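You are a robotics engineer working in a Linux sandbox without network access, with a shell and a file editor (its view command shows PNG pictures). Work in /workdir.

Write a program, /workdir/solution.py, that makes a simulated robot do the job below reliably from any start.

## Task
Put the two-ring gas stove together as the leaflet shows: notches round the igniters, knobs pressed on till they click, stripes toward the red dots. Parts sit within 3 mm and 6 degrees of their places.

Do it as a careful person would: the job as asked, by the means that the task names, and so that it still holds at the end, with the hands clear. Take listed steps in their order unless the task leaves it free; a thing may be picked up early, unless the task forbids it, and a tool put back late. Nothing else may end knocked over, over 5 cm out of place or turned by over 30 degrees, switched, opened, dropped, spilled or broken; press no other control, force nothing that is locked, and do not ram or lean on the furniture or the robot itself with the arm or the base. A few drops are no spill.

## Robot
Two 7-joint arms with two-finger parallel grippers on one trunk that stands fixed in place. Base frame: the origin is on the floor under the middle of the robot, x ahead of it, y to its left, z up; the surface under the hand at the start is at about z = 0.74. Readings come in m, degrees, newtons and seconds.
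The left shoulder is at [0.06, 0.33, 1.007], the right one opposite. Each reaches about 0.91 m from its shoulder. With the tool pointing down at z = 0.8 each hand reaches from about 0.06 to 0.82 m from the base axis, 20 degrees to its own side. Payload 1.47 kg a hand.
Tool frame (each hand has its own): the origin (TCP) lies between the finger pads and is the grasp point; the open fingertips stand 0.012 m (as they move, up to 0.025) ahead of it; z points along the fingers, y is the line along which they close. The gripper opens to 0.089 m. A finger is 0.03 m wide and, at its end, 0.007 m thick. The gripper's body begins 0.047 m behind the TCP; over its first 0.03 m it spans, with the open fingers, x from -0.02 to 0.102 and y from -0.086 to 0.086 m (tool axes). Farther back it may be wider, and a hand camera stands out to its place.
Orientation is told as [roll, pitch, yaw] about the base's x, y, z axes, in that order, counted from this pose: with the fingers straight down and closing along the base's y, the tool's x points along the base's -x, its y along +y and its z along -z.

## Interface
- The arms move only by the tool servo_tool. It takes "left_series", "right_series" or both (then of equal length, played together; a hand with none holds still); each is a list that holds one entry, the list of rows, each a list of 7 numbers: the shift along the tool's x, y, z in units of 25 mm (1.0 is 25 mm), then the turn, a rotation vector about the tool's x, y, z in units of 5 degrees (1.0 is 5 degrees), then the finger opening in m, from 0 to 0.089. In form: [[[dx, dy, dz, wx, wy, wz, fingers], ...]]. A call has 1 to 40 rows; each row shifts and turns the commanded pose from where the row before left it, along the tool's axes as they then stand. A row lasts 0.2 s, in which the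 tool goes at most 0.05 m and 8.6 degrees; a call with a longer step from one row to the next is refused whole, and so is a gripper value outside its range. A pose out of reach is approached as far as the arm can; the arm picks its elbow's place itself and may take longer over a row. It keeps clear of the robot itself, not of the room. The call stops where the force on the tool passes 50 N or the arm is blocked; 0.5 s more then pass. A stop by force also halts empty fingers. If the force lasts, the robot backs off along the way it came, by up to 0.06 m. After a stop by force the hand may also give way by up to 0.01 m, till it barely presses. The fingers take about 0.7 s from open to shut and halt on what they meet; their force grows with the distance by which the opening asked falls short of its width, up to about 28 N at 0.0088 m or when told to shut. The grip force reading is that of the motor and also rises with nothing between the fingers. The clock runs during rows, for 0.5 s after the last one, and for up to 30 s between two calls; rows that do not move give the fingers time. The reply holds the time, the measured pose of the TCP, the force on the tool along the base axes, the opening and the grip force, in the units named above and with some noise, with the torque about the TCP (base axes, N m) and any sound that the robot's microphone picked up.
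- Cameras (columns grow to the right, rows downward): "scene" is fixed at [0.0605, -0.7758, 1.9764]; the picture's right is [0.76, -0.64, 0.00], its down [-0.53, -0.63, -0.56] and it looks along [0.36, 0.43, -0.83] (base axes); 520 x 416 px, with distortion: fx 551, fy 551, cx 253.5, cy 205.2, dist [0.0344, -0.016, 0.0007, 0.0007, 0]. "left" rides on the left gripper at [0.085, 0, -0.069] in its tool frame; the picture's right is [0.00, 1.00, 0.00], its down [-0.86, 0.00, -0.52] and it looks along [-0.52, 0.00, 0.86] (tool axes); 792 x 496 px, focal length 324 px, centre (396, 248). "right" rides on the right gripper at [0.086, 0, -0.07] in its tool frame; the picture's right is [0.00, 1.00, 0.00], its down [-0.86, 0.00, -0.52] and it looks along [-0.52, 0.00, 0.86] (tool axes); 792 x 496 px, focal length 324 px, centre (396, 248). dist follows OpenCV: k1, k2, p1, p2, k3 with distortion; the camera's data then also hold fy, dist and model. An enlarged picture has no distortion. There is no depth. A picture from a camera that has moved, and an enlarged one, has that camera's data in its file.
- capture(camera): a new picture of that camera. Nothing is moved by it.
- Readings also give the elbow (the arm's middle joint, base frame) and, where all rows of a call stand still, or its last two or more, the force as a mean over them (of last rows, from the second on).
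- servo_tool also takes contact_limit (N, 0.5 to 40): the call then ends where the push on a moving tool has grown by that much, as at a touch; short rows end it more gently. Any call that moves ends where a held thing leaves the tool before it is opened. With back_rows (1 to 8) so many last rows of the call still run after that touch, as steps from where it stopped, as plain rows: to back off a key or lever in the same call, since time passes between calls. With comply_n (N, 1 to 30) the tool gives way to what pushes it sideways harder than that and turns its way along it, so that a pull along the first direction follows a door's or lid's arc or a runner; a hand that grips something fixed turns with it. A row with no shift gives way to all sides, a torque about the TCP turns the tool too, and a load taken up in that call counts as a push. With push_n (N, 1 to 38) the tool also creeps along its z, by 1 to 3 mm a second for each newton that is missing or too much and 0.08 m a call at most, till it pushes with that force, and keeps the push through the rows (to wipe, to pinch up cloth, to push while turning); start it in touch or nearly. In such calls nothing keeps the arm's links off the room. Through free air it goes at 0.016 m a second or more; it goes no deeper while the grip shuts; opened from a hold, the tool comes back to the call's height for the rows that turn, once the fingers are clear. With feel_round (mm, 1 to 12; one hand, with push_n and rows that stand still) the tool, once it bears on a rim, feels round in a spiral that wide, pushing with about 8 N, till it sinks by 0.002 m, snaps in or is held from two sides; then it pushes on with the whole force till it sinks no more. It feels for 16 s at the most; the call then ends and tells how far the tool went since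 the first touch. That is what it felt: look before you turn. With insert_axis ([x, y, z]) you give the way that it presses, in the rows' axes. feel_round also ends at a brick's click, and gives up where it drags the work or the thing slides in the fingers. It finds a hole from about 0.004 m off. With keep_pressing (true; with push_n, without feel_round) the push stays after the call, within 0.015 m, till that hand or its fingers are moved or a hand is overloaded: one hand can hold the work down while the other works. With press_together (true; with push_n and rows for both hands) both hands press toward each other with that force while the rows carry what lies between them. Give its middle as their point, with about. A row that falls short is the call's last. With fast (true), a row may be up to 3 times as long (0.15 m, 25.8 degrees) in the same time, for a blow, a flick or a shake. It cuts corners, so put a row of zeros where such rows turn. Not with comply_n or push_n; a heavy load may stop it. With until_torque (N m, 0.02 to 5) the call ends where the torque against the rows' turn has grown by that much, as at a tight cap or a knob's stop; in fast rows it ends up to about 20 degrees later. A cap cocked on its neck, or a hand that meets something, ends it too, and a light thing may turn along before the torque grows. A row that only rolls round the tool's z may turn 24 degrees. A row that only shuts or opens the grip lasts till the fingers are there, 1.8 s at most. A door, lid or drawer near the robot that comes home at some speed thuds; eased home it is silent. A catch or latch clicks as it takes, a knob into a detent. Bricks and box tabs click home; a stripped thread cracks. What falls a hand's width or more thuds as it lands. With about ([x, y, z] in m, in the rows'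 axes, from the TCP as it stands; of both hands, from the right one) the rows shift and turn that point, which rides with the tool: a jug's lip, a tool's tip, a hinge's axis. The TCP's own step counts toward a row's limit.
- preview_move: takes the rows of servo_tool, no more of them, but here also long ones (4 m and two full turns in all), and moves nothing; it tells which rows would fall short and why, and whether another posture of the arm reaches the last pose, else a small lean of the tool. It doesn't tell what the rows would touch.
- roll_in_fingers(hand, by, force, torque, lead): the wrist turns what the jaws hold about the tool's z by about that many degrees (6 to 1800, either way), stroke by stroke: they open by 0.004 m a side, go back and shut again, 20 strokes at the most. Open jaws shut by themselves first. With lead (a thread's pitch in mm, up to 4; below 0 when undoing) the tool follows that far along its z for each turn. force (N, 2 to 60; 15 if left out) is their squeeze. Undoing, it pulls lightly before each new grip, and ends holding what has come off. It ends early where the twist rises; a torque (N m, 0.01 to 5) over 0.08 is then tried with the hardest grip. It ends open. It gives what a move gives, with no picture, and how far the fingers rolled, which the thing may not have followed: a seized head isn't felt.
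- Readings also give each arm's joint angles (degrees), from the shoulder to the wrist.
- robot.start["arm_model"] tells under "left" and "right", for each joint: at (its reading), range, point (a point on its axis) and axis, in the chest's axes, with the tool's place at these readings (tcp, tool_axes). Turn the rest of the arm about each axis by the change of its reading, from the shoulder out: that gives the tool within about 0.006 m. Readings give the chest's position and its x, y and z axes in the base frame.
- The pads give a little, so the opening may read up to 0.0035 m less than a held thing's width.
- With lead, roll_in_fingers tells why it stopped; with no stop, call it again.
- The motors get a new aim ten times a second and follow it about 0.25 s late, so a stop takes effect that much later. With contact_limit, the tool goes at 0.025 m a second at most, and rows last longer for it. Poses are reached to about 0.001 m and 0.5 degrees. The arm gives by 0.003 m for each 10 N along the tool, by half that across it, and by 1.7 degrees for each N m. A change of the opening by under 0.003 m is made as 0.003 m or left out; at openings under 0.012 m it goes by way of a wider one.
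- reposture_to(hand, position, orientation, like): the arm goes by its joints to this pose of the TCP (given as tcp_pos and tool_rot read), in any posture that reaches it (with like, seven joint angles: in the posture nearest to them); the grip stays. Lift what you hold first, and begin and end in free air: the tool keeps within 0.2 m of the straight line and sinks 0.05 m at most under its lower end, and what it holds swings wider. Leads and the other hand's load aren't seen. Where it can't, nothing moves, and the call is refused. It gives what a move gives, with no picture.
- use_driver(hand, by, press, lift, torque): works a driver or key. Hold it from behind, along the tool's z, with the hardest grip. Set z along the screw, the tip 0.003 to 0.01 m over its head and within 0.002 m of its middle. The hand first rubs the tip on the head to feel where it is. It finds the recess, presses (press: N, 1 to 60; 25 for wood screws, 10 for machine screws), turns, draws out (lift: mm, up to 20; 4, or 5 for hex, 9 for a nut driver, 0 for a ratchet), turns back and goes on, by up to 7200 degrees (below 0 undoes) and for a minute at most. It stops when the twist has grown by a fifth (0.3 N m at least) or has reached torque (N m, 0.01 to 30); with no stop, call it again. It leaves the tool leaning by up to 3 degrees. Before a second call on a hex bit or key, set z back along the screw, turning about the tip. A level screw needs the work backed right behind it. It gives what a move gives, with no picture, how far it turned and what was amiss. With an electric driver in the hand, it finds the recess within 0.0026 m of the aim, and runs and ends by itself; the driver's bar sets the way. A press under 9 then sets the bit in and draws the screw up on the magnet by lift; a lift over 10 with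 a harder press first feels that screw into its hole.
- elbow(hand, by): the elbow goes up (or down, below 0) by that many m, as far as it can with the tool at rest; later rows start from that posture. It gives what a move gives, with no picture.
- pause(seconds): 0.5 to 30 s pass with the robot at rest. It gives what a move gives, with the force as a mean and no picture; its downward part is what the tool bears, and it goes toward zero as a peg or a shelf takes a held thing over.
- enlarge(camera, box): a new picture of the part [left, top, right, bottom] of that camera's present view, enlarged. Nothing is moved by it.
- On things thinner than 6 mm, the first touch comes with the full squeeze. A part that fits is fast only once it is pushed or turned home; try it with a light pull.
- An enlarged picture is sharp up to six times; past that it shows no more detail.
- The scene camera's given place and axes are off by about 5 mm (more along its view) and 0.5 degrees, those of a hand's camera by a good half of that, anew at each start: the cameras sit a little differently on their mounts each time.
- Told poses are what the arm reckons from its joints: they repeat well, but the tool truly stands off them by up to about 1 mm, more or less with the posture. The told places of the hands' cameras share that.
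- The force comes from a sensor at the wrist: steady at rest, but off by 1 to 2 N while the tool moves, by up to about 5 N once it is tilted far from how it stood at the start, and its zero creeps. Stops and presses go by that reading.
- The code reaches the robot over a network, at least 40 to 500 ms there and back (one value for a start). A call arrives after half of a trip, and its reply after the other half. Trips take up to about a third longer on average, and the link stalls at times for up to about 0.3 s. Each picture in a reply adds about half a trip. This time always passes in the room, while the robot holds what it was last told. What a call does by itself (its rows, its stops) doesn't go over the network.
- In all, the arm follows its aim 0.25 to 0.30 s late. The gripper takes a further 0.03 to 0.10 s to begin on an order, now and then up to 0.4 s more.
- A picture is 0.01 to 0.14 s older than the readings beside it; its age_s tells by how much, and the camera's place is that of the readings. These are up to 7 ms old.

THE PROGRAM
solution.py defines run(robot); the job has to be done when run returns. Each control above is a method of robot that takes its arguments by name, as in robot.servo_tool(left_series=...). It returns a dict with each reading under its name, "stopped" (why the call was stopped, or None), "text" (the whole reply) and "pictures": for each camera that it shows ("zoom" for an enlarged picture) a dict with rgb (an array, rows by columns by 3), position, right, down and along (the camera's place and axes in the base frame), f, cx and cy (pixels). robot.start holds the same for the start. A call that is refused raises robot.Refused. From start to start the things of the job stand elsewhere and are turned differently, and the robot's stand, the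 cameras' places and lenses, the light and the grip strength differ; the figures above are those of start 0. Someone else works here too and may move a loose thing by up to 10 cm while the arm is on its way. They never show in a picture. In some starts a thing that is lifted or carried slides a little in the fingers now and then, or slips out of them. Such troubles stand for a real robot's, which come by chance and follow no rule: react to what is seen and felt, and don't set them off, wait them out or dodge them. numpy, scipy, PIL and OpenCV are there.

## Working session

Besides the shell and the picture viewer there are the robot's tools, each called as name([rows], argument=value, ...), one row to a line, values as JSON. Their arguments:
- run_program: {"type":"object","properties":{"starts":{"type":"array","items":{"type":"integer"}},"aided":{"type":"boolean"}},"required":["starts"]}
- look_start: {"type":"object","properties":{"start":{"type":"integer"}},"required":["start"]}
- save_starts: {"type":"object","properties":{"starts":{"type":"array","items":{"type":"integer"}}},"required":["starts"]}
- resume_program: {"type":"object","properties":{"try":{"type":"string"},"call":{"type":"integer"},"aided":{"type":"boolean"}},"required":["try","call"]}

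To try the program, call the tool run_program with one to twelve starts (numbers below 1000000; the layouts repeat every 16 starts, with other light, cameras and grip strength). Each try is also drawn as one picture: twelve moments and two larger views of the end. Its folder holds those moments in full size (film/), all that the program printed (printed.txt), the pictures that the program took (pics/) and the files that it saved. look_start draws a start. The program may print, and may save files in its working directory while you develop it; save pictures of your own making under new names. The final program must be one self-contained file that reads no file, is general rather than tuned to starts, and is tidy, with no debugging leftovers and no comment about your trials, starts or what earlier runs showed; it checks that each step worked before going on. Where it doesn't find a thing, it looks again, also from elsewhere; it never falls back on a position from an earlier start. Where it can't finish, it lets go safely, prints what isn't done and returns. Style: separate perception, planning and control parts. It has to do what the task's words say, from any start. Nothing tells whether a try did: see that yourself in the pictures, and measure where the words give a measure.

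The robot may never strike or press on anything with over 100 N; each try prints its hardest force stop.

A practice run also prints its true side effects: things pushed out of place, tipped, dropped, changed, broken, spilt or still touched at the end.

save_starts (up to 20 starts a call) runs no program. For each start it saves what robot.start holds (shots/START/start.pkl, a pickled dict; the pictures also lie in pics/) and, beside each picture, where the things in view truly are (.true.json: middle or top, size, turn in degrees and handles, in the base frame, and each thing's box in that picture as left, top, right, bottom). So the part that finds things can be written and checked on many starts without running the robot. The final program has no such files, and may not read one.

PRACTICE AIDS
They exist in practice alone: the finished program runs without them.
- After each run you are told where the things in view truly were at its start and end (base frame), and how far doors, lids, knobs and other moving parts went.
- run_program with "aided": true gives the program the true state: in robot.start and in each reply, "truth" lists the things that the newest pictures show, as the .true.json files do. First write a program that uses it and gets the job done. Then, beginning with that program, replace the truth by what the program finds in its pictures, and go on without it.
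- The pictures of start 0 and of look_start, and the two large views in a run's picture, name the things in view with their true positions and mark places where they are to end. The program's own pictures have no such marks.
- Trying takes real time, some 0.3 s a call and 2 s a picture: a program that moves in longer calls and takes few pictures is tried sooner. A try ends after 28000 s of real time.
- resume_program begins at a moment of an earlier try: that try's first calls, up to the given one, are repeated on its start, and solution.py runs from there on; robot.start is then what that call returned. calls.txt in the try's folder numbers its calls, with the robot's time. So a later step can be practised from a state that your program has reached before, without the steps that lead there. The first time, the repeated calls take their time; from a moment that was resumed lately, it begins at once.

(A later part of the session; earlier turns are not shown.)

run_program(starts=[40,41,42,43,44,45,46,47], aided=true)

```text
start 40: the program ran to its end; ended at 812 s after 416 calls; force stops 0; side effects: none; picture: runs/018_start40/film.png
truly, at the start (base frame, m): two-ring gas stove middle [0.668, 0.1, 0.778], turned -91.0 degrees; drip dish middle [0.557, 0.58, 0.753], turned -33.0 degrees; large burner head middle [0.605, 0.427, 0.757], turned 120.0 degrees; large flame ring middle [0.707, 0.402, 0.754], turned -76.0 degrees; large burner lid middle [0.781, 0.357, 0.753], turned -90.0 degrees; round pan support middle [0.824, 0.535, 0.769], turned 156.0 degrees; drip dish middle [0.573, -0.345, 0.755], turned -144.0 degrees; small burner head middle [0.632, -0.158, 0.757], turned -56.0 degrees; small flame ring middle [0.707, -0.212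, 0.754], turned 82.0 degrees; small burner lid middle [0.555, -0.173, 0.753], turned 135.0 degrees; round pan support middle [0.823, -0.217, 0.772], turned 16.0 degrees; stove knob middle [0.512, 0.39, 0.762], turned -88.0 degrees; stove knob middle [0.487, -0.188, 0.758], turned -98.0 degrees; grey drying board middle [0.665, -0.236, 0.744], turned -91.0 degrees
truly, at the end (base frame, m): two-ring gas stove middle [0.668, 0.1, 0.778], turned -91.0 degrees; drip dish middle [0.688, 0.193, 0.802], turned -78.0 degrees; large burner head middle [0.688, 0.192, 0.808], turned -91.0 degrees; large burner lid middle [0.689, 0.192, 0.823], turned -166.0 degrees; round pan support middle [0.689, 0.192, 0.819], turned 89.0 degrees; drip dish middle [0.685, 0.007, 0.802], turned -132.0 degrees; small burner head middle [0.686, 0.007, 0.808], turned -90.0 degrees; small burner lid middle [0.686, 0.007, 0.823], turned 59.0 degrees; round pan support middle [0.686, 0.007, 0.819], turned 89.0 degrees; stove knob middle [0.566, 0.195, 0.812], turned -91.0 degrees; stove knob middle [0.563, 0.009, 0.812], turned -91.0 degrees
 tilt 20.3) moved [-0.13 -0.15 -0.05] [ 0.05 -0.05  0.24] err[ 0.43  0.17 -0.68  0.32 -0.13]
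[ 731.5 #371]    grasp: width 0.0108
[ 738.1 #375]      measure_load: q 1.57 (0.5254 0.0089 0.8242 yaw -0.9 tilt 0.4) moved [-0.66 -0.73  0.11] [-0.41  0.4  -0.05] err[-0.6   0.02 -0.77 -0.57  0.15]
[ 738.1 #376]      guide: match 0.83 (0.5624 0.0085 0.7961 yaw -0.9 tilt 0.0) moved [-0.28 -0.53 -0.11]
[ 746.0 #379]    ~ right servo_tool {'contact_limit': 4.5} | row 5 (right hand): touch |  F [-0.2, -0.2, -0.7]
[ 746.0 #379]    lower: left over 9.8 mm
[ 748.1 #380]    ~ right servo_tool {'contact_limit': 8} | row 5 (right hand): touch |  F [-0.7, -0.5, -0.7]
[ 748.1 #380] The knob of the small burner stopped 10.2 mm above its place.
[ 752.9 #384]      measure_load: q 1.56 (0.5259 0.0096 0.8239 yaw -0.8 tilt 0.4) moved [-0.05 -0.02  0.1 ] [-0.1   0.6  -0.08] err[ 0.04 -0.4  -0.09  0.41  0.19]
[ 752.9 #385]      guide: match 0.83 (0.5623 0.0087 0.7961 yaw -0.9 tilt 0.0) moved [-0.35 -0.37 -0.11]
[ 765.7 #391]    ~ right servo_tool {'contact_limit': 4.5} | row 11 (right hand): touch |  F [-0.7, -0.3, -0.3]
[ 765.7 #391]    lower: left over 1.3 mm
[ 770.2 #392]    ~ right servo_tool {'contact_limit': 24} | row 17 (right hand): touch | heard: snap F [0.6, 0.4, -2.7]
[ 775.8 #396]      confirms: q 1.58 (0.5623 0.0088 0.7986 yaw -0.6 tilt 0.2) moved [0.01 0.13 0.07] [ 0.08 -0.17  0.3 ] err[-0.73 -0.23 -0.35  0.19  0.44]
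[ 775.8 #396] The knob of the small burner is in place.
[ 784.7 #400]      confirms: q 1.23 (0.6888 0.1927 0.8192 yaw -75.9 tilt 0.1) moved [-0.19  0.08  0.2 ] [ 0.01  0.04 -0.  ] err[-0.16  0.64  0.74  0.14  0.  ]
[ 789.4 #403]      confirms: q 1.14 (0.6889 0.1923 0.7959 yaw -45.8 tilt 0.2) moved [ 0.01 -0.02  0.15] [ 0.14 -0.06  0.07] err[-0.13  0.36 -0.14  0.16  0.23]
[ 793.8 #406]      confirms: q 1.54 (0.5655 0.1949 0.7992 yaw -0.9 tilt 0.2) moved [-0.1   0.12  0.01] [-0.08 -0.12  0.1 ] err[-0.51 -0.07  0.2   0.24  0.06]
[ 799.1 #409]      confirms: q 1.21 (0.6866 0.0070 0.8183 yaw -75.9 tilt 0.1) moved [0.39 0.11 0.07] [-0.01  0.03 -0.  ] err[ 0.55 -0.02 -0.21  0.07  0.  ]
[ 803.7 #412]      confirms: q 1.15 (0.6857 0.0063 0.7959 yaw 134.0 tilt 0.1) moved [-0.71  0.66  0.56] [ 0.06  0.18 -0.11] err[-0.37 -0.75 -0.14  0.08 -0.04]
[ 808.1 #415]      confirms: q 1.58 (0.5625 0.0086 0.7987 yaw -0.8 tilt 0.3) moved [ 0.18 -0.24  0.05] [-0.16 -0.1  -0.28] err[-0.58 -0.43 -0.3   0.28  0.15]
[ 811.4 #416] The stove is together.
[ 811.4 #416] cpu 83.091694915

start 41: the program ran to its end; ended at 701 s after 455 calls; force stops 0; side effects: none; picture: runs/018_start41/film.png
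truly, at the start (base frame, m): two-ring gas stove middle [0.526, 0.0, 0.778], turned -90.0 degrees; drip dish middle [0.394, 0.487, 0.754], turned 165.0 degrees; large burner head middle [0.476, 0.271, 0.757], turned -126.0 degrees; large flame ring middle [0.558, 0.27, 0.754], turned -91.0 degrees; large burner lid middle [0.339, 0.165, 0.744], turned -15.0 degrees; round pan support middle [0.625, 0.452, 0.771], turned 93.0 degrees; drip dish middle [0.407, -0.428, 0.755], turned 140.0 degrees; small burner head middle [0.46, -0.263, 0.757], turned -59.0 degrees; small flame ring middle [0.548, -0.245, 0.754], turned 102.0 degrees; small burner lid middle [0.315, -0.174, 0.744], turned 157.0 degrees; round pan support middle [0.664, -0.406, 0.771], turned 177.0 degrees; stove knob middle [0.346, 0.008, 0.753], turned 90.0 degrees; stove knob middle [0.339, -0.284, 0.762], turned 85.0 degrees; grey drying board middle [0.49, -0.343, 0.744], turned -94.0 degrees; grey drying board middle [0.512, 0.349, 0.744], turned -91.0 degrees
truly, at the end (base frame, m): two-ring gas stove middle [0.527, 0.0, 0.778], turned -90.0 degrees; drip dish middle [0.546, 0.093, 0.802], turned 121.0 degrees; large burner head middle [0.546, 0.093, 0.808], turned -90.0 degrees; large flame ring middle [0.546, 0.093, 0.817], turned -151.0 degrees; large burner lid middle [0.547, 0.093, 0.823], turned 0.0 degrees; round pan support middle [0.546, 0.094, 0.819], turned 0.0 degrees; drip dish middle [0.545, -0.093, 0.802], turned 175.0 degrees; small burner head middle [0.546, -0.093, 0.808], turned -90.0 degrees; small burner lid middle [0.547, -0.092, 0.823], turned -173.0 degrees; round pan support middle [0.546, -0.092, 0.819], turned -90.0 degrees; stove knob middle [0.423, 0.093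, 0.812], turned -90.0 degrees; stove knob middle [0.423, -0.093, 0.812], turned -90.0 degrees; grey drying board middle [0.49, -0.343, 0.744], turned -94.0 degrees; grey drying board middle [0.512, 0.349, 0.744], turned -91.0 degrees
    remeasure: q 1.59 (0.3393 -0.2846 0.7486 yaw 174.6 tilt 0.6) moved [ 0.48  1.75 -4.33] [-0.39  3.34  3.94] err[ 0.26 -0.5  -0.42  0.65 -0.42]
[ 636.9 #411]      remeasure: q 1.60 (0.3395 -0.2846 0.7486 yaw 174.6 tilt 1.2) moved [-0.21 -0.01  0.07] [-0.03  0.73 -0.  ] err[ 0.3  -0.5  -0.36  1.2  -0.42]
[ 636.9 #411]    grip: right final True cost 0.0 tilt 0 spin 165 open 0.024
[ 641.6 #415]      remeasure: q 1.61 (0.3397 -0.2846 0.7488 yaw 174.7 tilt 1.6) moved [-0.33 -0.05  0.1 ] [0.29 1.55 0.12] err[ 0.31 -0.52 -0.18  1.57 -0.3 ]
[ 641.6 #415]      remeasure: q 1.62 (0.3397 -0.2846 0.7490 yaw 174.7 tilt 1.5) moved [-0.07  0.    0.15] [-0.18 -0.03  0.04] err[ 0.38 -0.56 -0.03  1.53 -0.26]
[ 648.4 #418]    grasp: width 0.0108
[ 655.9 #422]      measure_load: q 1.51 (0.4608 -0.0931 0.8246 yaw -0.5 tilt 1.5) moved [0.37 0.15 0.25] [ 0.3   1.72 -0.28] err[ 1.15 -0.12  0.55  0.55 -0.48]
[ 655.9 #423]      guide: match 0.81 (0.4236 -0.0927 0.7962 yaw 0.0 tilt 0.0) moved [ 0.13  0.16 -0.3 ]
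[ 665.2 #429]    ~ right servo_tool {'contact_limit': 4.5} | row 11 (right hand): touch |  F [0.0, 0.0, 0.7]
[ 665.2 #429]    lower: left over 2.1 mm
[ 668.5 #430]    ~ right servo_tool {'contact_limit': 24} | row 13 (right hand): touch | heard: snap F [1.0, -0.2, 0.1]
[ 672.8 #434]      confirms: q 1.59 (0.4235 -0.0928 0.7991 yaw 0.3 tilt 0.3) moved [-0.04 -0.06  0.39] [-0.03  0.27  0.3 ] err[0.57 0.21 0.08 0.27 0.33]
[ 672.8 #434] The knob of the small burner is in place.
[ 680.5 #438]      confirms: q 1.15 (0.5481 0.0926 0.8185 yaw 15.0 tilt 0.1) moved [ 0.23 -0.54 -0.03] [0.03 0.03 0.  ] err[ 1.09 -0.45  0.04  0.15  0.  ]
[ 683.8 #441]      confirms: q 1.16 (0.5474 0.0937 0.7964 yaw -44.7 tilt 0.0) moved [-0.09  0.01  0.27] [ 0.11 -0.11 -0.13] err[ 1.39 -0.33  0.36  0.02  0.35]
[ 686.7 #444]      confirms: q 1.61 (0.4237 0.0932 0.7992 yaw -0.1 tilt 0.4) moved [-0.24 -0.09  0.03] [-0.03 -0.12 -0.05] err[ 0.62  0.17  0.17  0.36 -0.07]
[ 692.5 #448]      confirms: q 1.20 (0.5471 -0.0917 0.8182 yaw 30.0 tilt 0.1) moved [ 0.02  0.02 -0.6 ] [ 0.02  0.02 -0.  ] err[ 0.07  0.31 -0.29  0.11  0.  ]
[ 695.8 #451]      confirms: q 1.22 (0.5457 -0.0918 0.7964 yaw 135.4 tilt 0.2) moved [ 0.25 -0.31  0.66] [-0.29 -0.21  0.  ] err[-0.26  0.17  0.44  0.17  0.36]
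[ 698.6 #454]      confirms: q 1.60 (0.4228 -0.0925 0.7992 yaw 0.3 tilt 0.2) moved [-0.74  0.29  0.14] [ 0.14 -0.14 -0.01] err[-0.19  0.46  0.23  0.17  0.31]
[ 700.7 #455] The stove is together.
[ 700.7 #455] cpu 119.902452896

start 42: the program ran to its end; ended at 739 s after 435 calls; force stops 0; side effects: none; picture: runs/018_start42/film.png
truly, at the start (base frame, m): two-ring gas stove middle [0.526, 0.05, 0.778], turned -90.0 degrees; drip dish middle [0.372, 0.474, 0.755], turned -178.0 degrees; large burner head middle [0.471, 0.307, 0.757], turned -125.0 degrees; large flame ring middle [0.557, 0.32, 0.754], turned 13.0 degrees; large burner lid middle [0.707, 0.434, 0.744], turned 74.0 degrees; round pan support middle [0.568, 0.526, 0.77], turned -29.0 degrees; drip dish middle [0.443, -0.386, 0.755], turned -80.0 degrees; small burner head middle [0.492, -0.219, 0.757], turned -55.0 degrees; small flame ring middle [0.566, -0.255, 0.754], turned -104.0 degrees; small burner lid middle [0.652, -0.219, 0.753], turned -90.0 degrees; round pan support middle [0.622, -0.386, 0.772], turned 12.0 degrees; stove knob middle [0.337, 0.089, 0.753], turned 138.0 degrees; stove knob middle [0.393, -0.261, 0.762], turned -90.0 degrees; grey drying board middle [0.527, -0.297, 0.744], turned -90.0 degrees
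truly, at the end (base frame, m): two-ring gas stove middle [0.526, 0.05, 0.778], turned -90.0 degrees; drip dish middle [0.545, 0.143, 0.802], turned 137.0 degrees; large burner head middle [0.546, 0.143, 0.808], turned -90.0 degrees; large burner lid middle [0.546, 0.144, 0.823], turned 75.0 degrees; round pan support middle [0.546, 0.143, 0.819], turned 180.0 degrees; drip dish middle [0.545, -0.042, 0.802], turned -35.0 degrees; small burner head middle [0.546, -0.042, 0.808], turned -89.0 degrees; small burner lid middle [0.547, -0.042, 0.823], turned -120.0 degrees; round pan support middle [0.546, -0.041, 0.819], turned 90.0 degrees; stove knob middle [0.423, 0.143, 0.812], turned -90.0 degrees; stove knob middle [0.423, -0.043, 0.812], turned -90.0 degrees; grey drying board middle [0.506, 0.385, 0.744], turned -90.0 degrees; grey drying board middle [0.527, -0.297, 0.744], turned -90.0 degrees
91 yaw -0.4 tilt 1.6) moved [-0.2   0.06 -0.35] [ 0.15 -0.43  0.05] err[-1.    0.46  0.13  1.59 -0.38]
[ 671.4 #387]    grasp: width 0.0112
[ 676.8 #391]      measure_load: q 1.60 (0.3854 -0.0430 0.8245 yaw -0.6 tilt 0.9) moved [-0.35 -0.06  0.65] [-0.38 -0.63 -0.5 ] err[-0.79  0.14  0.53  0.86 -0.6 ]
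[ 676.8 #392]      guide: match 0.84 (0.4223 -0.0430 0.7965 yaw 0.1 tilt 0.0) moved [-0.38 -0.34  0.09]
[ 686.4 #398]    ~ right servo_tool {'contact_limit': 4.5} | row 5 (right hand): touch |  F [-0.5, -0.5, -0.6]
[ 686.4 #398]    lower: left over 10.6 mm
[ 688.0 #399]    ~ right servo_tool {'contact_limit': 8} | row 4 (right hand): touch |  F [-0.6, -0.6, -0.5]
[ 688.0 #399] The knob of the small burner stopped 10.3 mm above its place.
[ 692.2 #403]      measure_load: q 1.61 (0.3858 -0.0429 0.8243 yaw 0.4 tilt 0.1) moved [-0.05  0.02 -0.09] [ 0.13 -0.08  0.23] err[-1.22  0.14  0.25 -0.9  -0.57]
[ 692.2 #404]      guide: match 0.83 (0.4219 -0.0426 0.7965 yaw 0.1 tilt 0.0) moved [-0.79 -0.02  0.12]
[ 702.0 #409]    ~ right servo_tool {'contact_limit': 4.5} | row 10 (right hand): touch |  F [-0.7, -0.4, -0.3]
[ 702.0 #409]    lower: left over 1.5 mm
[ 705.4 #410]    ~ right servo_tool {'contact_limit': 24} | row 13 (right hand): touch | heard: snap F [-1.6, -1.2, -1.5]
[ 710.2 #414]      confirms: q 1.56 (0.4222 -0.0426 0.7994 yaw 0.1 tilt 0.3) moved [0.29 0.01 0.36] [ 0.1  -0.26  0.05] err[-0.84  0.34  0.4   0.28  0.12]
[ 710.2 #414] The knob of the small burner is in place.
[ 716.3 #418]      confirms: q 1.14 (0.5467 0.1441 0.8187 yaw 0.1 tilt 0.1) moved [0.54 0.1  0.07] [-0.    0.05 -0.  ] err[0.67 0.07 0.16 0.13 0.  ]
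[ 719.5 #421]      confirms: q 1.14 (0.5460 0.1433 0.7957 yaw -135.0 tilt 0.1) moved [-0.03  0.2  -0.52] [ 0.44  0.11 -0.04] err[-0.07  0.31 -0.32  0.11 -0.03]
[ 723.1 #424]      confirms: q 1.56 (0.4232 0.1438 0.7991 yaw 0.2 tilt 0.2) moved [ 0.21  0.11 -0.07] [-0.12 -0.03  0.14] err[0.17 0.8  0.14 0.24 0.24]
[ 729.1 #428]      confirms: q 1.20 (0.5457 -0.0416 0.8181 yaw -29.9 tilt 0.1) moved [ 0.05  0.17 -0.7 ] [-0.02  0.03 -0.  ] err[-1.32  0.43 -0.43  0.1   0.  ]
[ 732.2 #431]      confirms: q 1.22 (0.5455 -0.0412 0.7962 yaw 135.2 tilt 0.2) moved [ 0.64 -0.39  0.18] [-0.17 -0.29 -0.07] err[-0.45 -0.19  0.2   0.17  0.21]
[ 735.9 #434]      confirms: q 1.61 (0.4222 -0.0426 0.7994 yaw 0.2 tilt 0.4) moved [0.02 0.04 0.04] [ 0.04 -0.06  0.11] err[-0.83  0.38  0.44  0.35  0.23]
[ 738.7 #435] The stove is together.
[ 738.7 #435] cpu 91.25708811

start 43: the program ran to its end; ended at 584 s after 391 calls; force stops 0; side effects: none; picture: runs/018_start43/film.png
truly, at the start (base frame, m): two-ring gas stove middle [0.577, -0.05, 0.778], turned -90.0 degrees; drip dish middle [0.439, 0.377, 0.755], turned -1.0 degrees; large burner head middle [0.511, 0.218, 0.757], turned 68.0 degrees; large flame ring middle [0.603, 0.207, 0.754], turned -90.0 degrees; large burner lid middle [0.681, 0.207, 0.753], turned -90.0 degrees; round pan support middle [0.683, 0.351, 0.772], turned -157.0 degrees; drip dish middle [0.472, -0.536, 0.752], turned -174.0 degrees; small burner head middle [0.521, -0.307, 0.757], turned -55.0 degrees; small flame ring middle [0.603, -0.307, 0.754], turned -90.0 degrees; small burner lid middle [0.705, -0.314, 0.753], turned 86.0 degrees; round pan support middle [0.66, -0.484, 0.772], turned -56.0 degrees; stove knob middle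 [0.392, -0.068, 0.753], turned 145.0 degrees; stove knob middle [0.415, -0.396, 0.762], turned -114.0 degrees; grey drying board middle [0.556, -0.385, 0.744], turned -90.0 degrees; grey drying board middle [0.556, 0.285, 0.744], turned -90.0 degrees
truly, at the end (base frame, m): two-ring gas stove middle [0.577, -0.05, 0.778], turned -90.0 degrees; drip dish middle [0.596, 0.044, 0.802], turned -31.0 degrees; large burner head middle [0.596, 0.043, 0.808], turned -90.0 degrees; large burner lid middle [0.596, 0.042, 0.823], turned -75.0 degrees; round pan support middle [0.596, 0.044, 0.819], turned -180.0 degrees; drip dish middle [0.595, -0.143, 0.802], turned -129.0 degrees; small burner head middle [0.596, -0.143, 0.808], turned -90.0 degrees; small burner lid middle [0.596, -0.143, 0.823], turned 131.0 degrees; round pan support middle [0.596, -0.144, 0.819], turned 0.0 degrees; stove knob middle [0.473, 0.043, 0.812], turned -90.0 degrees; stove knob middle [0.473, -0.143, 0.812], turned -89.0 degrees; grey drying board middle [0.556, -0.385, 0.744], turned -90.0 degrees; grey drying board middle [0.556, 0.285, 0.744], turned -90.0 degrees
7]      remeasure: q 1.60 (0.4155 -0.3957 0.7510 yaw -23.6 tilt 0.2) moved [ 0.2  -0.24  0.53] [0.16 0.56 0.79] err[ 0.56  0.21  2.01  0.23 -0.56]
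[ 527.5 #347]      remeasure: q 1.60 (0.4155 -0.3957 0.7511 yaw -23.5 tilt 0.3) moved [-0.   -0.01  0.1 ] [0.   0.09 0.01] err[ 0.58  0.2   2.11  0.31 -0.55]
[ 527.5 #347]    grip: right final True cost 0.0 tilt 0 spin 167 open 0.024
[ 532.1 #351]      remeasure: q 1.55 (0.4157 -0.3961 0.7496 yaw -23.8 tilt 1.4) moved [ 0.32 -0.3   0.1 ] [-0.39 -1.39 -0.26] err[ 0.45  0.06  0.62  1.45 -0.83]
[ 532.1 #351]      remeasure: q 1.62 (0.4155 -0.3962 0.7492 yaw -23.8 tilt 1.6) moved [-0.21 -0.14 -0.41] [ 0.2  -0.18  0.  ] err[ 0.16 -0.01  0.21  1.58 -0.82]
[ 538.7 #354]    grasp: width 0.0112
[ 543.7 #358]      measure_load: q 1.61 (0.4352 -0.1423 0.8243 yaw -0.6 tilt 0.8) moved [-0.96  0.16 -0.19] [ 0.07 -0.54 -0.52] err[-0.04  0.65  0.27  0.84 -0.62]
[ 543.7 #359]      guide: match 0.84 (0.4733 -0.1426 0.7966 yaw -0.0 tilt 0.0) moved [0.56 0.2  0.1 ]
[ 552.8 #365]    ~ right servo_tool {'contact_limit': 4.5} | row 10 (right hand): touch |  F [0.6, -0.5, 0.3]
[ 552.8 #365]    lower: left over 1.6 mm
[ 556.1 #366]    ~ right servo_tool {'contact_limit': 24} | row 13 (right hand): touch | heard: snap F [0.6, -0.3, 0.3]
[ 560.4 #370]      confirms: q 1.56 (0.4733 -0.1426 0.7993 yaw 0.2 tilt 0.2) moved [ 0.02 -0.08  0.2 ] [ 0.07 -0.16  0.19] err[ 0.3   0.35  0.28  0.17 -0.82]
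[ 560.4 #370] The knob of the small burner is in place.
[ 566.2 #374]      confirms: q 1.20 (0.5956 0.0416 0.8191 yaw 15.0 tilt 0.2) moved [ 0.23 -0.   -0.05] [0.08 0.05 0.  ] err[-0.38 -0.38  0.55  0.18  0.  ]
[ 568.6 #377]      confirms: q 1.14 (0.5951 0.0434 0.7955 yaw 45.0 tilt 0.1) moved [-0.29 -0.39 -0.19] [-0.31  0.08  0.05] err[-0.83 -0.61 -0.48  0.13  0.02]
[ 571.5 #380]      confirms: q 1.57 (0.4723 0.0430 0.7991 yaw 0.4 tilt 0.4) moved [-0.69 -0.12  0.2 ] [-0.17 -0.02 -0.02] err[-0.57  0.04  0.1   0.39  0.36]
[ 576.5 #384]      confirms: q 1.20 (0.5967 -0.1423 0.8185 yaw 45.0 tilt 0.1) moved [ 0.29 -0.09 -0.17] [-0.    0.02 -0.  ] err[ 0.73  0.65 -0.02  0.13  0.  ]
[ 578.9 #387]      confirms: q 1.20 (0.5968 -0.1433 0.7968 yaw 135.1 tilt 0.1) moved [-0.05 -0.59  0.74] [-0.45 -0.04 -0.07] err[0.86 0.75 0.84 0.07 0.07]
[ 581.8 #390]      confirms: q 1.58 (0.4730 -0.1425 0.7995 yaw 0.4 tilt 0.3) moved [-0.29  0.15  0.19] [ 0.16 -0.03  0.24] err[ 0.    0.46  0.47  0.3  -0.58]
[ 583.9 #391] The stove is together.
[ 583.9 #391] cpu 78.873421599

start 44: the program ran to its end; ended at 642 s after 422 calls; force stops 0; side effects: none; picture: runs/018_start44/film.png
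truly, at the start (base frame, m): two-ring gas stove middle [0.626, 0.05, 0.778], turned -90.0 degrees; drip dish middle [0.481, 0.49, 0.755], turned 11.0 degrees; large burner head middle [0.555, 0.316, 0.757], turned -125.0 degrees; large flame ring middle [0.637, 0.316, 0.754], turned -90.0 degrees; large burner lid middle [0.725, 0.317, 0.753], turned -156.0 degrees; round pan support middle [0.672, 0.517, 0.772], turned 64.0 degrees; drip dish middle [0.484, -0.397, 0.755], turned 76.0 degrees; small burner head middle [0.559, -0.225, 0.757], turned -18.0 degrees; small flame ring middle [0.648, -0.189, 0.754], turned -34.0 degrees; small burner lid middle [0.836, -0.301, 0.744], turned -50.0 degrees; round pan support middle [0.664, -0.368, 0.772], turned -77.0 degrees; stove knob middle [0.416, 0.309, 0.759], turned 126.0 degrees; stove knob middle [0.449, -0.219, 0.762], turned -24.0 degrees; grey drying board middle [0.59, 0.394, 0.744], turned -90.0 degrees; grey drying board middle [0.614, -0.286, 0.744], turned -89.0 degrees
truly, at the end (base frame, m): two-ring gas stove middle [0.626, 0.05, 0.778], turned -90.0 degrees; drip dish middle [0.646, 0.142, 0.802], turned -31.0 degrees; large burner head middle [0.646, 0.143, 0.808], turned -89.0 degrees; large burner lid middle [0.647, 0.143, 0.823], turned -171.0 degrees; round pan support middle [0.646, 0.143, 0.819], turned 0.0 degrees; drip dish middle [0.646, -0.043, 0.802], turned 104.0 degrees; small burner head middle [0.646, -0.042, 0.808], turned -90.0 degrees; small burner lid middle [0.647, -0.042, 0.823], turned -4.0 degrees; round pan support middle [0.646, -0.043, 0.819], turned 0.0 degrees; stove knob middle [0.523, 0.143, 0.812], turned -90.0 degrees; stove knob middle [0.523, -0.043, 0.812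], turned -90.0 degrees; grey drying board middle [0.59, 0.394, 0.744], turned -90.0 degrees; grey drying board middle [0.614, -0.286, 0.744], turned -89.0 degrees
 remeasure: q 1.60 (0.4489 -0.2187 0.7496 yaw 66.1 tilt 1.4) moved [-0.71 -0.05  2.27] [ 1.45  0.51 -0.21] err[-0.06  0.6   0.55  1.36  0.14]
[ 584.0 #381]      remeasure: q 1.60 (0.4490 -0.2187 0.7499 yaw 66.2 tilt 1.2) moved [ 0.06 -0.02  0.34] [-0.   -0.18  0.02] err[-0.03  0.62  0.89  1.2   0.16]
[ 584.0 #381]    grip: right final True cost 0.0 tilt 1 spin 229 open 0.024
[ 589.1 #385]      remeasure: q 1.56 (0.4491 -0.2181 0.7488 yaw 66.3 tilt 1.1) moved [ 0.65  0.08 -0.75] [ 0.2  -2.32  0.15] err[-0.04  0.71 -0.21  1.09  0.3 ]
[ 589.1 #385]      remeasure: q 1.57 (0.4490 -0.2181 0.7487 yaw 66.4 tilt 1.1) moved [-0.05  0.07 -0.14] [ 0.08 -0.08  0.06] err[-0.12  0.67 -0.35  1.15  0.36]
[ 595.9 #388]    grasp: width 0.0111
[ 601.7 #392]      measure_load: q 1.60 (0.4856 -0.0423 0.8238 yaw 0.5 tilt 0.6) moved [-0.5   0.23 -0.09] [0.3  0.55 0.25] err[-0.27  0.61 -0.2  -0.42  0.55]
[ 601.7 #393]      guide: match 0.84 (0.5226 -0.0419 0.7962 yaw 0.1 tilt 0.0) moved [-0.12  0.37 -0.07]
[ 608.3 #396]    ~ right servo_tool {'contact_limit': 4.5} | row 11 (right hand): touch |  F [0.3, -0.4, 0.8]
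[ 608.3 #396]    lower: left over 1.5 mm
[ 611.7 #397]    ~ right servo_tool {'contact_limit': 24} | row 14 (right hand): touch | heard: snap F [-1.0, -0.9, 1.3]
[ 615.9 #401]      confirms: q 1.60 (0.5226 -0.0420 0.7991 yaw -0.1 tilt 0.2) moved [ 0.04 -0.06  0.33] [ 0.12 -0.12 -0.23] err[-0.4   0.99  0.07  0.17 -0.15]
[ 615.9 #401] The knob of the small burner is in place.
[ 622.0 #405]      confirms: q 1.16 (0.6464 0.1436 0.8190 yaw -14.9 tilt 0.1) moved [-0.01  0.16 -0.01] [-0.02  0.06  0.  ] err[-0.55  0.59  0.54  0.13  0.  ]
[ 624.5 #408]      confirms: q 1.13 (0.6456 0.1436 0.7966 yaw -44.8 tilt 0.2) moved [-0.66  0.39 -0.15] [ 0.36  0.16 -0.01] err[-0.4   0.5   0.6   0.23  0.22]
[ 627.5 #411]      confirms: q 1.55 (0.5228 0.1437 0.7996 yaw 0.1 tilt 0.6) moved [-0.33  0.28  0.26] [-0.01  0.05 -0.03] err[-0.04  0.7   0.57  0.59  0.06]
[ 633.5 #415]      confirms: q 1.19 (0.6462 -0.0407 0.8179 yaw 45.1 tilt 0.0) moved [ 0.08  0.17 -0.51] [ 0.05  0.01 -0.  ] err[-0.8   1.28 -0.59  0.03  0.  ]
[ 635.9 #418]      confirms: q 1.05 (0.6447 -0.0421 0.7966 yaw 135.5 tilt 0.7) moved [0.88 0.27 0.74] [ 0.01 -0.55  0.03] err[-1.06  0.86  0.6   0.65  0.5 ]
[ 639.6 #421]      confirms: q 1.55 (0.5227 -0.0418 0.7991 yaw -0.3 tilt 0.4) moved [0.09 0.17 0.05] [ 0.13 -0.14 -0.13] err[-0.34  1.12  0.13  0.36 -0.27]
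[ 641.8 #422] The stove is together.
[ 641.8 #422] cpu 96.531799164

start 45: the program ran to its end; ended at 722 s after 445 calls; force stops 0; side effects: none; picture: runs/018_start45/film.png
truly, at the start (base frame, m): two-ring gas stove middle [0.626, 0.0, 0.778], turned -90.0 degrees; drip dish middle [0.513, 0.448, 0.755], turned 20.0 degrees; large burner head middle [0.552, 0.275, 0.757], turned -127.0 degrees; large flame ring middle [0.632, 0.301, 0.754], turned 96.0 degrees; large burner lid middle [0.853, 0.364, 0.744], turned 109.0 degrees; round pan support middle [0.712, 0.485, 0.769], turned 158.0 degrees; drip dish middle [0.517, -0.456, 0.755], turned 32.0 degrees; small burner head middle [0.6, -0.27, 0.757], turned 106.0 degrees; small flame ring middle [0.664, -0.274, 0.754], turned -92.0 degrees; small burner lid middle [0.742, -0.277, 0.753], turned -92.0 degrees; round pan support middle [0.78, -0.445, 0.769], turned -74.0 degrees; stove knob middle [0.444, 0.148, 0.753], turned -159.0 degrees; stove knob middle [0.638, -0.426, 0.762], turned -71.0 degrees; grey drying board middle [0.613, -0.349, 0.744], turned -92.0 degrees; grey drying board middle [0.59, 0.352, 0.744], turned -92.0 degrees
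truly, at the end (base frame, m): two-ring gas stove middle [0.627, 0.0, 0.778], turned -90.0 degrees; drip dish middle [0.644, 0.093, 0.802], turned -26.0 degrees; large burner head middle [0.646, 0.093, 0.808], turned -90.0 degrees; large burner lid middle [0.647, 0.092, 0.823], turned 126.0 degrees; round pan support middle [0.645, 0.093, 0.819], turned 90.0 degrees; drip dish middle [0.645, -0.092, 0.802], turned 77.0 degrees; small burner head middle [0.646, -0.093, 0.808], turned -90.0 degrees; small burner lid middle [0.647, -0.092, 0.823], turned -107.0 degrees; round pan support middle [0.646, -0.092, 0.819], turned 0.0 degrees; stove knob middle [0.523, 0.093, 0.812], turned -90.0 degrees; stove knob middle [0.523, -0.093, 0.812], turned -90.0 degrees; grey drying board middle [0.59, 0.352, 0.744], turned -92.0 degrees; grey drying board middle [0.613, -0.349, 0.744], turned -92.0 degrees
255 0.7497 yaw 19.4 tilt 1.0) moved [-0.09  0.09 -0.17] [-0.08 -0.17  0.02] err[0.42 0.43 0.71 0.98 0.36]
[ 653.6 #396]    grasp: width 0.0107
[ 659.7 #400]      measure_load: q 1.61 (0.4862 -0.0928 0.8237 yaw -0.0 tilt 0.6) moved [-0.32 -0.06  0.06] [-0.29 -0.57 -0.12] err[ 0.11  0.31 -0.29  0.55 -0.02]
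[ 659.7 #401]      guide: match 0.84 (0.5231 -0.0926 0.7964 yaw 0.0 tilt 0.0) moved [-0.56  0.17  0.51]
[ 668.9 #407]    ~ right servo_tool {'contact_limit': 4.5} | row 6 (right hand): touch |  F [0.5, 0.4, 0.7]
[ 668.9 #407]    lower: left over 10.5 mm
[ 670.7 #408]    ~ right servo_tool {'contact_limit': 8} | row 5 (right hand): touch |  F [0.2, 0.1, 1.1]
[ 670.7 #408] The knob of the small burner stopped 10.4 mm above its place.
[ 674.6 #412]      measure_load: q 1.60 (0.4869 -0.0927 0.8237 yaw -0.0 tilt 0.1) moved [ 0.   -0.01 -0.05] [ 0.01 -0.15  0.  ] err[-0.15  0.33 -0.34 -0.88 -0.02]
[ 674.6 #413]      guide: match 0.83 (0.5231 -0.0928 0.7964 yaw 0.0 tilt 0.0) moved [-0.6   0.01  0.51]
[ 685.0 #419]    ~ right servo_tool {'contact_limit': 4.5} | row 12 (right hand): touch |  F [0.1, 0.5, 1.4]
[ 685.0 #419]    lower: left over 1.8 mm
[ 688.5 #420]    ~ right servo_tool {'contact_limit': 24} | row 14 (right hand): touch | heard: snap F [-1.1, -0.3, 1.0]
[ 693.2 #424]      confirms: q 1.59 (0.5235 -0.0928 0.7993 yaw 0.2 tilt 0.3) moved [ 0.4  -0.03  0.37] [ 0.06 -0.26  0.23] err[0.44 0.2  0.26 0.27 0.23]
[ 693.2 #424] The knob of the small burner is in place.
[ 699.6 #428]      confirms: q 1.17 (0.6485 0.0925 0.8176 yaw 15.0 tilt 0.0) moved [ 0.04 -0.   -0.4 ] [ 0.04  0.05 -0.  ] err[ 1.47  0.45 -0.86  0.04  0.  ]
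[ 702.5 #431]      confirms: q 1.13 (0.6468 0.0938 0.7951 yaw -45.3 tilt 0.1) moved [-0.05 -0.08  0.1 ] [ 0.1  -0.08 -0.07] err[ 1.8   0.79 -0.9   0.1  -0.27]
[ 705.9 #434]      confirms: q 1.59 (0.5246 0.0934 0.7981 yaw -0.1 tilt 0.4) moved [ 0.27 -0.42  0.05] [-0.1  -0.16 -0.1 ] err[ 1.53  0.36 -0.95  0.4  -0.13]
[ 712.4 #438]      confirms: q 1.20 (0.6473 -0.0921 0.8185 yaw -15.0 tilt 0.1) moved [ 0.38 -0.02 -0.31] [ 0.03  0.04 -0.  ] err[ 0.27 -0.15  0.02  0.08  0.  ]
[ 715.4 #441]      confirms: q 1.15 (0.6462 -0.0918 0.7969 yaw 135.1 tilt 0.3) moved [-0.15 -0.35  0.25] [-0.39 -0.14 -0.04] err[0.12 0.07 0.87 0.29 0.05]
[ 719.5 #444]      confirms: q 1.56 (0.5231 -0.0927 0.7993 yaw 0.1 tilt 0.4) moved [-0.38  0.06  0.07] [ 0.11 -0.13 -0.18] err[0.03 0.23 0.33 0.43 0.05]
[ 721.9 #445] The stove is together.
[ 721.9 #445] cpu 91.582726083

start 46: the program ran to its end; ended at 849 s after 526 calls; force stops 0; side effects: none; picture: runs/018_start46/film.png
truly, at the start (base frame, m): two-ring gas stove middle [0.576, 0.05, 0.778], turned -90.0 degrees; drip dish middle [0.488, 0.481, 0.755], turned 9.0 degrees; large burner head middle [0.529, 0.313, 0.757], turned -124.0 degrees; large flame ring middle [0.611, 0.315, 0.754], turned -89.0 degrees; large burner lid middle [0.689, 0.316, 0.753], turned -89.0 degrees; round pan support middle [0.672, 0.507, 0.771], turned -66.0 degrees; drip dish middle [0.42, -0.413, 0.754], turned -90.0 degrees; small burner head middle [0.521, -0.207, 0.757], turned -55.0 degrees; small flame ring middle [0.6, -0.179, 0.754], turned 66.0 degrees; small burner lid middle [0.681, -0.207, 0.753], turned -90.0 degrees; round pan support middle [0.7, -0.361, 0.771], turned 136.0 degrees; stove knob middle [0.401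, 0.365, 0.762], turned 174.0 degrees; stove knob middle [0.55, -0.465, 0.753], turned 48.0 degrees; grey drying board middle [0.556, -0.285, 0.744], turned -90.0 degrees; grey drying board middle [0.563, 0.392, 0.744], turned -89.0 degrees
truly, at the end (base frame, m): two-ring gas stove middle [0.576, 0.05, 0.778], turned -90.0 degrees; drip dish middle [0.595, 0.143, 0.802], turned -36.0 degrees; large burner head middle [0.596, 0.143, 0.808], turned -90.0 degrees; large burner lid middle [0.596, 0.142, 0.823], turned -119.0 degrees; round pan support middle [0.595, 0.143, 0.819], turned -180.0 degrees; drip dish middle [0.596, -0.043, 0.802], turned -44.0 degrees; small burner head middle [0.596, -0.043, 0.808], turned -90.0 degrees; small burner lid middle [0.597, -0.043, 0.823], turned -120.0 degrees; round pan support middle [0.596, -0.043, 0.819], turned 180.0 degrees; stove knob middle [0.473, 0.143, 0.812], turned -89.0 degrees; stove knob middle [0.506, -0.046, 0.813], turned -100.0 degrees; grey drying board middle [0.562, 0.392, 0.744], turned -89.0 degrees; grey drying board middle [0.556, -0.285, 0.744], turned -90.0 degrees
ved [ 4.23 -2.65  1.91] [ -1.09  -2.02 -11.65] err[102.67  58.95 -32.9   99.59 126.51]
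[ 727.4 #463]      remeasure: q 1.19 (0.5797 0.1898 0.7809 yaw 127.3 tilt 99.5) moved [ 0.34 -0.21  0.11] [-0.05 -0.11 -0.24] err[102.73  59.02 -33.28  99.47 126.29]
[ 727.4 #463] Trouble with the knob of the small burner: no hand can get a grip on it.
[ 727.4 #463] == knob of the small burner (try 7)
[ 735.0 #467]      remeasure: q 1.82 (0.5837 0.1809 0.7758 yaw -60.9 tilt 87.7) moved [ 6.21 -3.38 -8.64] [-19.98  -2.   176.01] err[107.8   50.56 -35.64  87.66 -61.9 ]
[ 735.0 #467]      remeasure: q 1.82 (0.5837 0.1809 0.7760 yaw -61.0 tilt 87.6) moved [ 0.16  0.01 -0.  ] [-0.08  0.04 -0.06] err[107.88  50.57 -35.49  87.64 -62.05]
[ 735.0 #467] Trouble with the knob of the small burner: no hand can get a grip on it.
[ 735.0 #467] == knob of the small burner (try 8)
[ 771.0 #492] stove (0.4975 0.0502 0.7966 yaw -0.0 tilt 0.0) table front 0.346 [-0.52  0.68] walls [np.float64(0.675)]
[ 771.0 #492] furnishings ['(0.5560 -0.2850 0.7401 yaw 0.0 tilt 0.0)', '(0.5620 0.3930 0.7401 yaw 1.0 tilt 0.0)', '(0.8020 0.0690 0.7401 yaw -11.5 tilt 0.0)']
[ 771.0 #492]     knob of the small burner (0.6277 0.1450 0.8060 yaw -104.0 tilt 66.9)
[ 793.3 #497]      remeasure: q 0.87 (0.6446 0.1456 0.8094 yaw 129.9 tilt 85.4) moved [-0.69  3.51 16.86] [  -8.14  -21.47 -122.44] err[184.56   2.59  -1.58  85.44 128.89]
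[ 793.3 #497]      remeasure: q 0.84 (0.6447 0.1457 0.8091 yaw 129.9 tilt 85.2) moved [-0.11 -0.28  0.06] [-0.22  0.09  0.04] err[184.64   2.67  -1.81  85.21 128.86]
[ 793.3 #497] Trouble with the knob of the small burner: no hand can get a grip on it.
[ 793.3 #497] == knob of the small burner (try 9)
[ 799.3 #500]    refresh: gone ['knob of the small burner']
[ 799.3 #500] Trouble with the knob of the small burner: it isn't where it was.
[ 799.3 #500] == knob of the small burner (try 10)
[ 830.7 #525] stove (0.4975 0.0502 0.7966 yaw -0.0 tilt 0.0) table front 0.346 [-0.52  0.68] walls [np.float64(0.675)]
[ 830.7 #525] furnishings ['(0.5560 -0.2850 0.7401 yaw 0.0 tilt 0.0)', '(0.5620 0.3930 0.7401 yaw 1.0 tilt 0.0)', '(0.8020 0.0690 0.7401 yaw -11.5 tilt 0.0)']
[ 830.7 #525]     knob of the small burner (0.9681 -0.1674 0.7474 yaw -10.1 tilt 51.7)
[ 830.7 #525] Trouble with the knob of the small burner: no hand can get over it.
[ 830.7 #525] Stopped: the knob of the small burner couldn't be put in place.
[ 849.4 #526] Not done: knob of the small burner.
[ 849.4 #526] cpu 185.337565729

start 47: the program ran to its end; ended at 702 s after 414 calls; force stops 0; side effects: none; picture: runs/018_start47/film.png
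truly, at the start (base frame, m): two-ring gas stove middle [0.676, 0.1, 0.778], turned -90.0 degrees; drip dish middle [0.557, 0.493, 0.755], turned -93.0 degrees; large burner head middle [0.61, 0.36, 0.757], turned -128.0 degrees; large flame ring middle [0.692, 0.356, 0.754], turned -93.0 degrees; large burner lid middle [0.686, 0.575, 0.75], turned 61.0 degrees; round pan support middle [0.821, 0.499, 0.77], turned -161.0 degrees; drip dish middle [0.501, -0.332, 0.755], turned 43.0 degrees; small burner head middle [0.619, -0.169, 0.757], turned -56.0 degrees; small flame ring middle [0.708, -0.194, 0.754], turned 48.0 degrees; small burner lid middle [0.801, -0.185, 0.753], turned 173.0 degrees; round pan support middle [0.753, -0.386, 0.77], turned 5.0 degrees; stove knob middle [0.468, 0.476, 0.753], turned -66.0 degrees; stove knob middle [0.495, -0.152, 0.762], turned -111.0 degrees; grey drying board middle [0.653, -0.248, 0.744], turned -91.0 degrees
truly, at the end (base frame, m): two-ring gas stove middle [0.676, 0.1, 0.778], turned -90.0 degrees; drip dish middle [0.695, 0.193, 0.802], turned -124.0 degrees; large burner head middle [0.695, 0.193, 0.808], turned -90.0 degrees; large burner lid middle [0.696, 0.193, 0.823], turned -58.0 degrees; round pan support middle [0.696, 0.193, 0.819], turned -180.0 degrees; drip dish middle [0.695, 0.007, 0.802], turned 118.0 degrees; small burner head middle [0.696, 0.007, 0.808], turned -90.0 degrees; small burner lid middle [0.696, 0.008, 0.823], turned -172.0 degrees; round pan support middle [0.695, 0.007, 0.819], turned 90.0 degrees; stove knob middle [0.573, 0.193, 0.812], turned -90.0 degrees; stove knob middle [0.573, 0.007, 0.812], turned -89.0 degrees
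.0073 0.7965 yaw 0.0 tilt 0.0) moved [0.19 0.3  0.32]
[ 638.8 #375]    ~ right servo_tool {'contact_limit': 4.5} | row 6 (right hand): touch |  F [-0.4, 0.0, -0.3]
[ 638.8 #375]    lower: left over 9.9 mm
[ 640.6 #376]    ~ right servo_tool {'contact_limit': 8} | row 5 (right hand): touch |  F [-0.6, 0.1, 0.1]
[ 640.6 #376] The knob of the small burner stopped 10.0 mm above its place.
[ 644.7 #380]      measure_load: q 1.62 (0.5352 0.0066 0.8238 yaw -0.2 tilt 0.4) moved [-0.05 -0.01  0.06] [-0.13  0.41 -0.26] err[-0.7   0.63 -0.22 -1.55 -0.25]
[ 644.7 #381]      guide: match 0.85 (0.5726 0.0074 0.7965 yaw 0.0 tilt 0.0) moved [-0.11  0.49  0.29]
[ 654.6 #387]    ~ right servo_tool {'contact_limit': 4.5} | row 6 (right hand): touch |  F [-0.5, 0.0, -0.4]
[ 654.6 #387]    lower: left over 9.6 mm
[ 656.5 #388]    ~ right servo_tool {'contact_limit': 8} | row 5 (right hand): touch |  F [-0.1, -0.3, -0.2]
[ 664.1 #389]    ~ right servo_tool {'push_n': 8, 'feel_round': 3, 'insert_axis': [-0.0034906514152237326, 0.001745317732760636, 0.9999923845803574]} | row 5 (right hand): it sank and bears again, or is held from two sides |  F [0.3, 0.2, -0.4]
[ 668.1 #390]    ~ right servo_tool {'contact_limit': 24} | row 16 (right hand): touch | heard: snap F [0.1, -0.2, 0.3]
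[ 672.9 #394]      confirms: q 1.61 (0.5730 0.0075 0.7992 yaw 0.5 tilt 0.1) moved [0.45 0.07 0.23] [ 0.1  -0.06  0.48] err[ 0.01  0.48  0.22  0.12 -0.51]
[ 672.9 #394] The knob of the small burner is in place.
[ 680.3 #398]      confirms: q 1.18 (0.6964 0.1927 0.8189 yaw -120.0 tilt 0.1) moved [-0.2   0.01  0.24] [ 0.02 -0.01  0.  ] err[ 0.36 -0.28  0.41  0.13  0.  ]
[ 683.4 #401]      confirms: q 1.23 (0.6962 0.1923 0.7963 yaw 45.2 tilt 0.1) moved [-0.1  -0.68 -0.17] [0.02 0.06 0.05] err[ 0.24 -0.71  0.3   0.05  0.24]
[ 687.8 #404]      confirms: q 1.52 (0.5727 0.1925 0.7994 yaw -0.1 tilt 0.3) moved [-0.2   0.02  0.13] [ 0.01 -0.15 -0.04] err[-0.34 -0.52  0.39  0.27 -0.12]
[ 692.4 #407]      confirms: q 1.20 (0.6953 0.0070 0.8186 yaw 15.0 tilt 0.1) moved [-0.72 -0.75 -0.22] [0.03 0.02 0.  ] err[-0.7  -0.96  0.12  0.11  0.  ]
[ 695.5 #410]      confirms: q 1.08 (0.6948 0.0055 0.7972 yaw 135.0 tilt 0.6) moved [-1.14  1.29  0.95] [ 0.1   0.48 -0.06] err[-0.24 -1.24  1.24  0.61 -0.04]
[ 699.2 #413]      confirms: q 1.57 (0.5726 0.0067 0.7993 yaw 0.8 tilt 0.2) moved [-0.42 -0.81  0.12] [-0.1  -0.15  0.27] err[-0.43 -0.31  0.34  0.22 -0.24]
[ 702.1 #414] The stove is together.
[ 702.1 #414] cpu 82.960785337
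```

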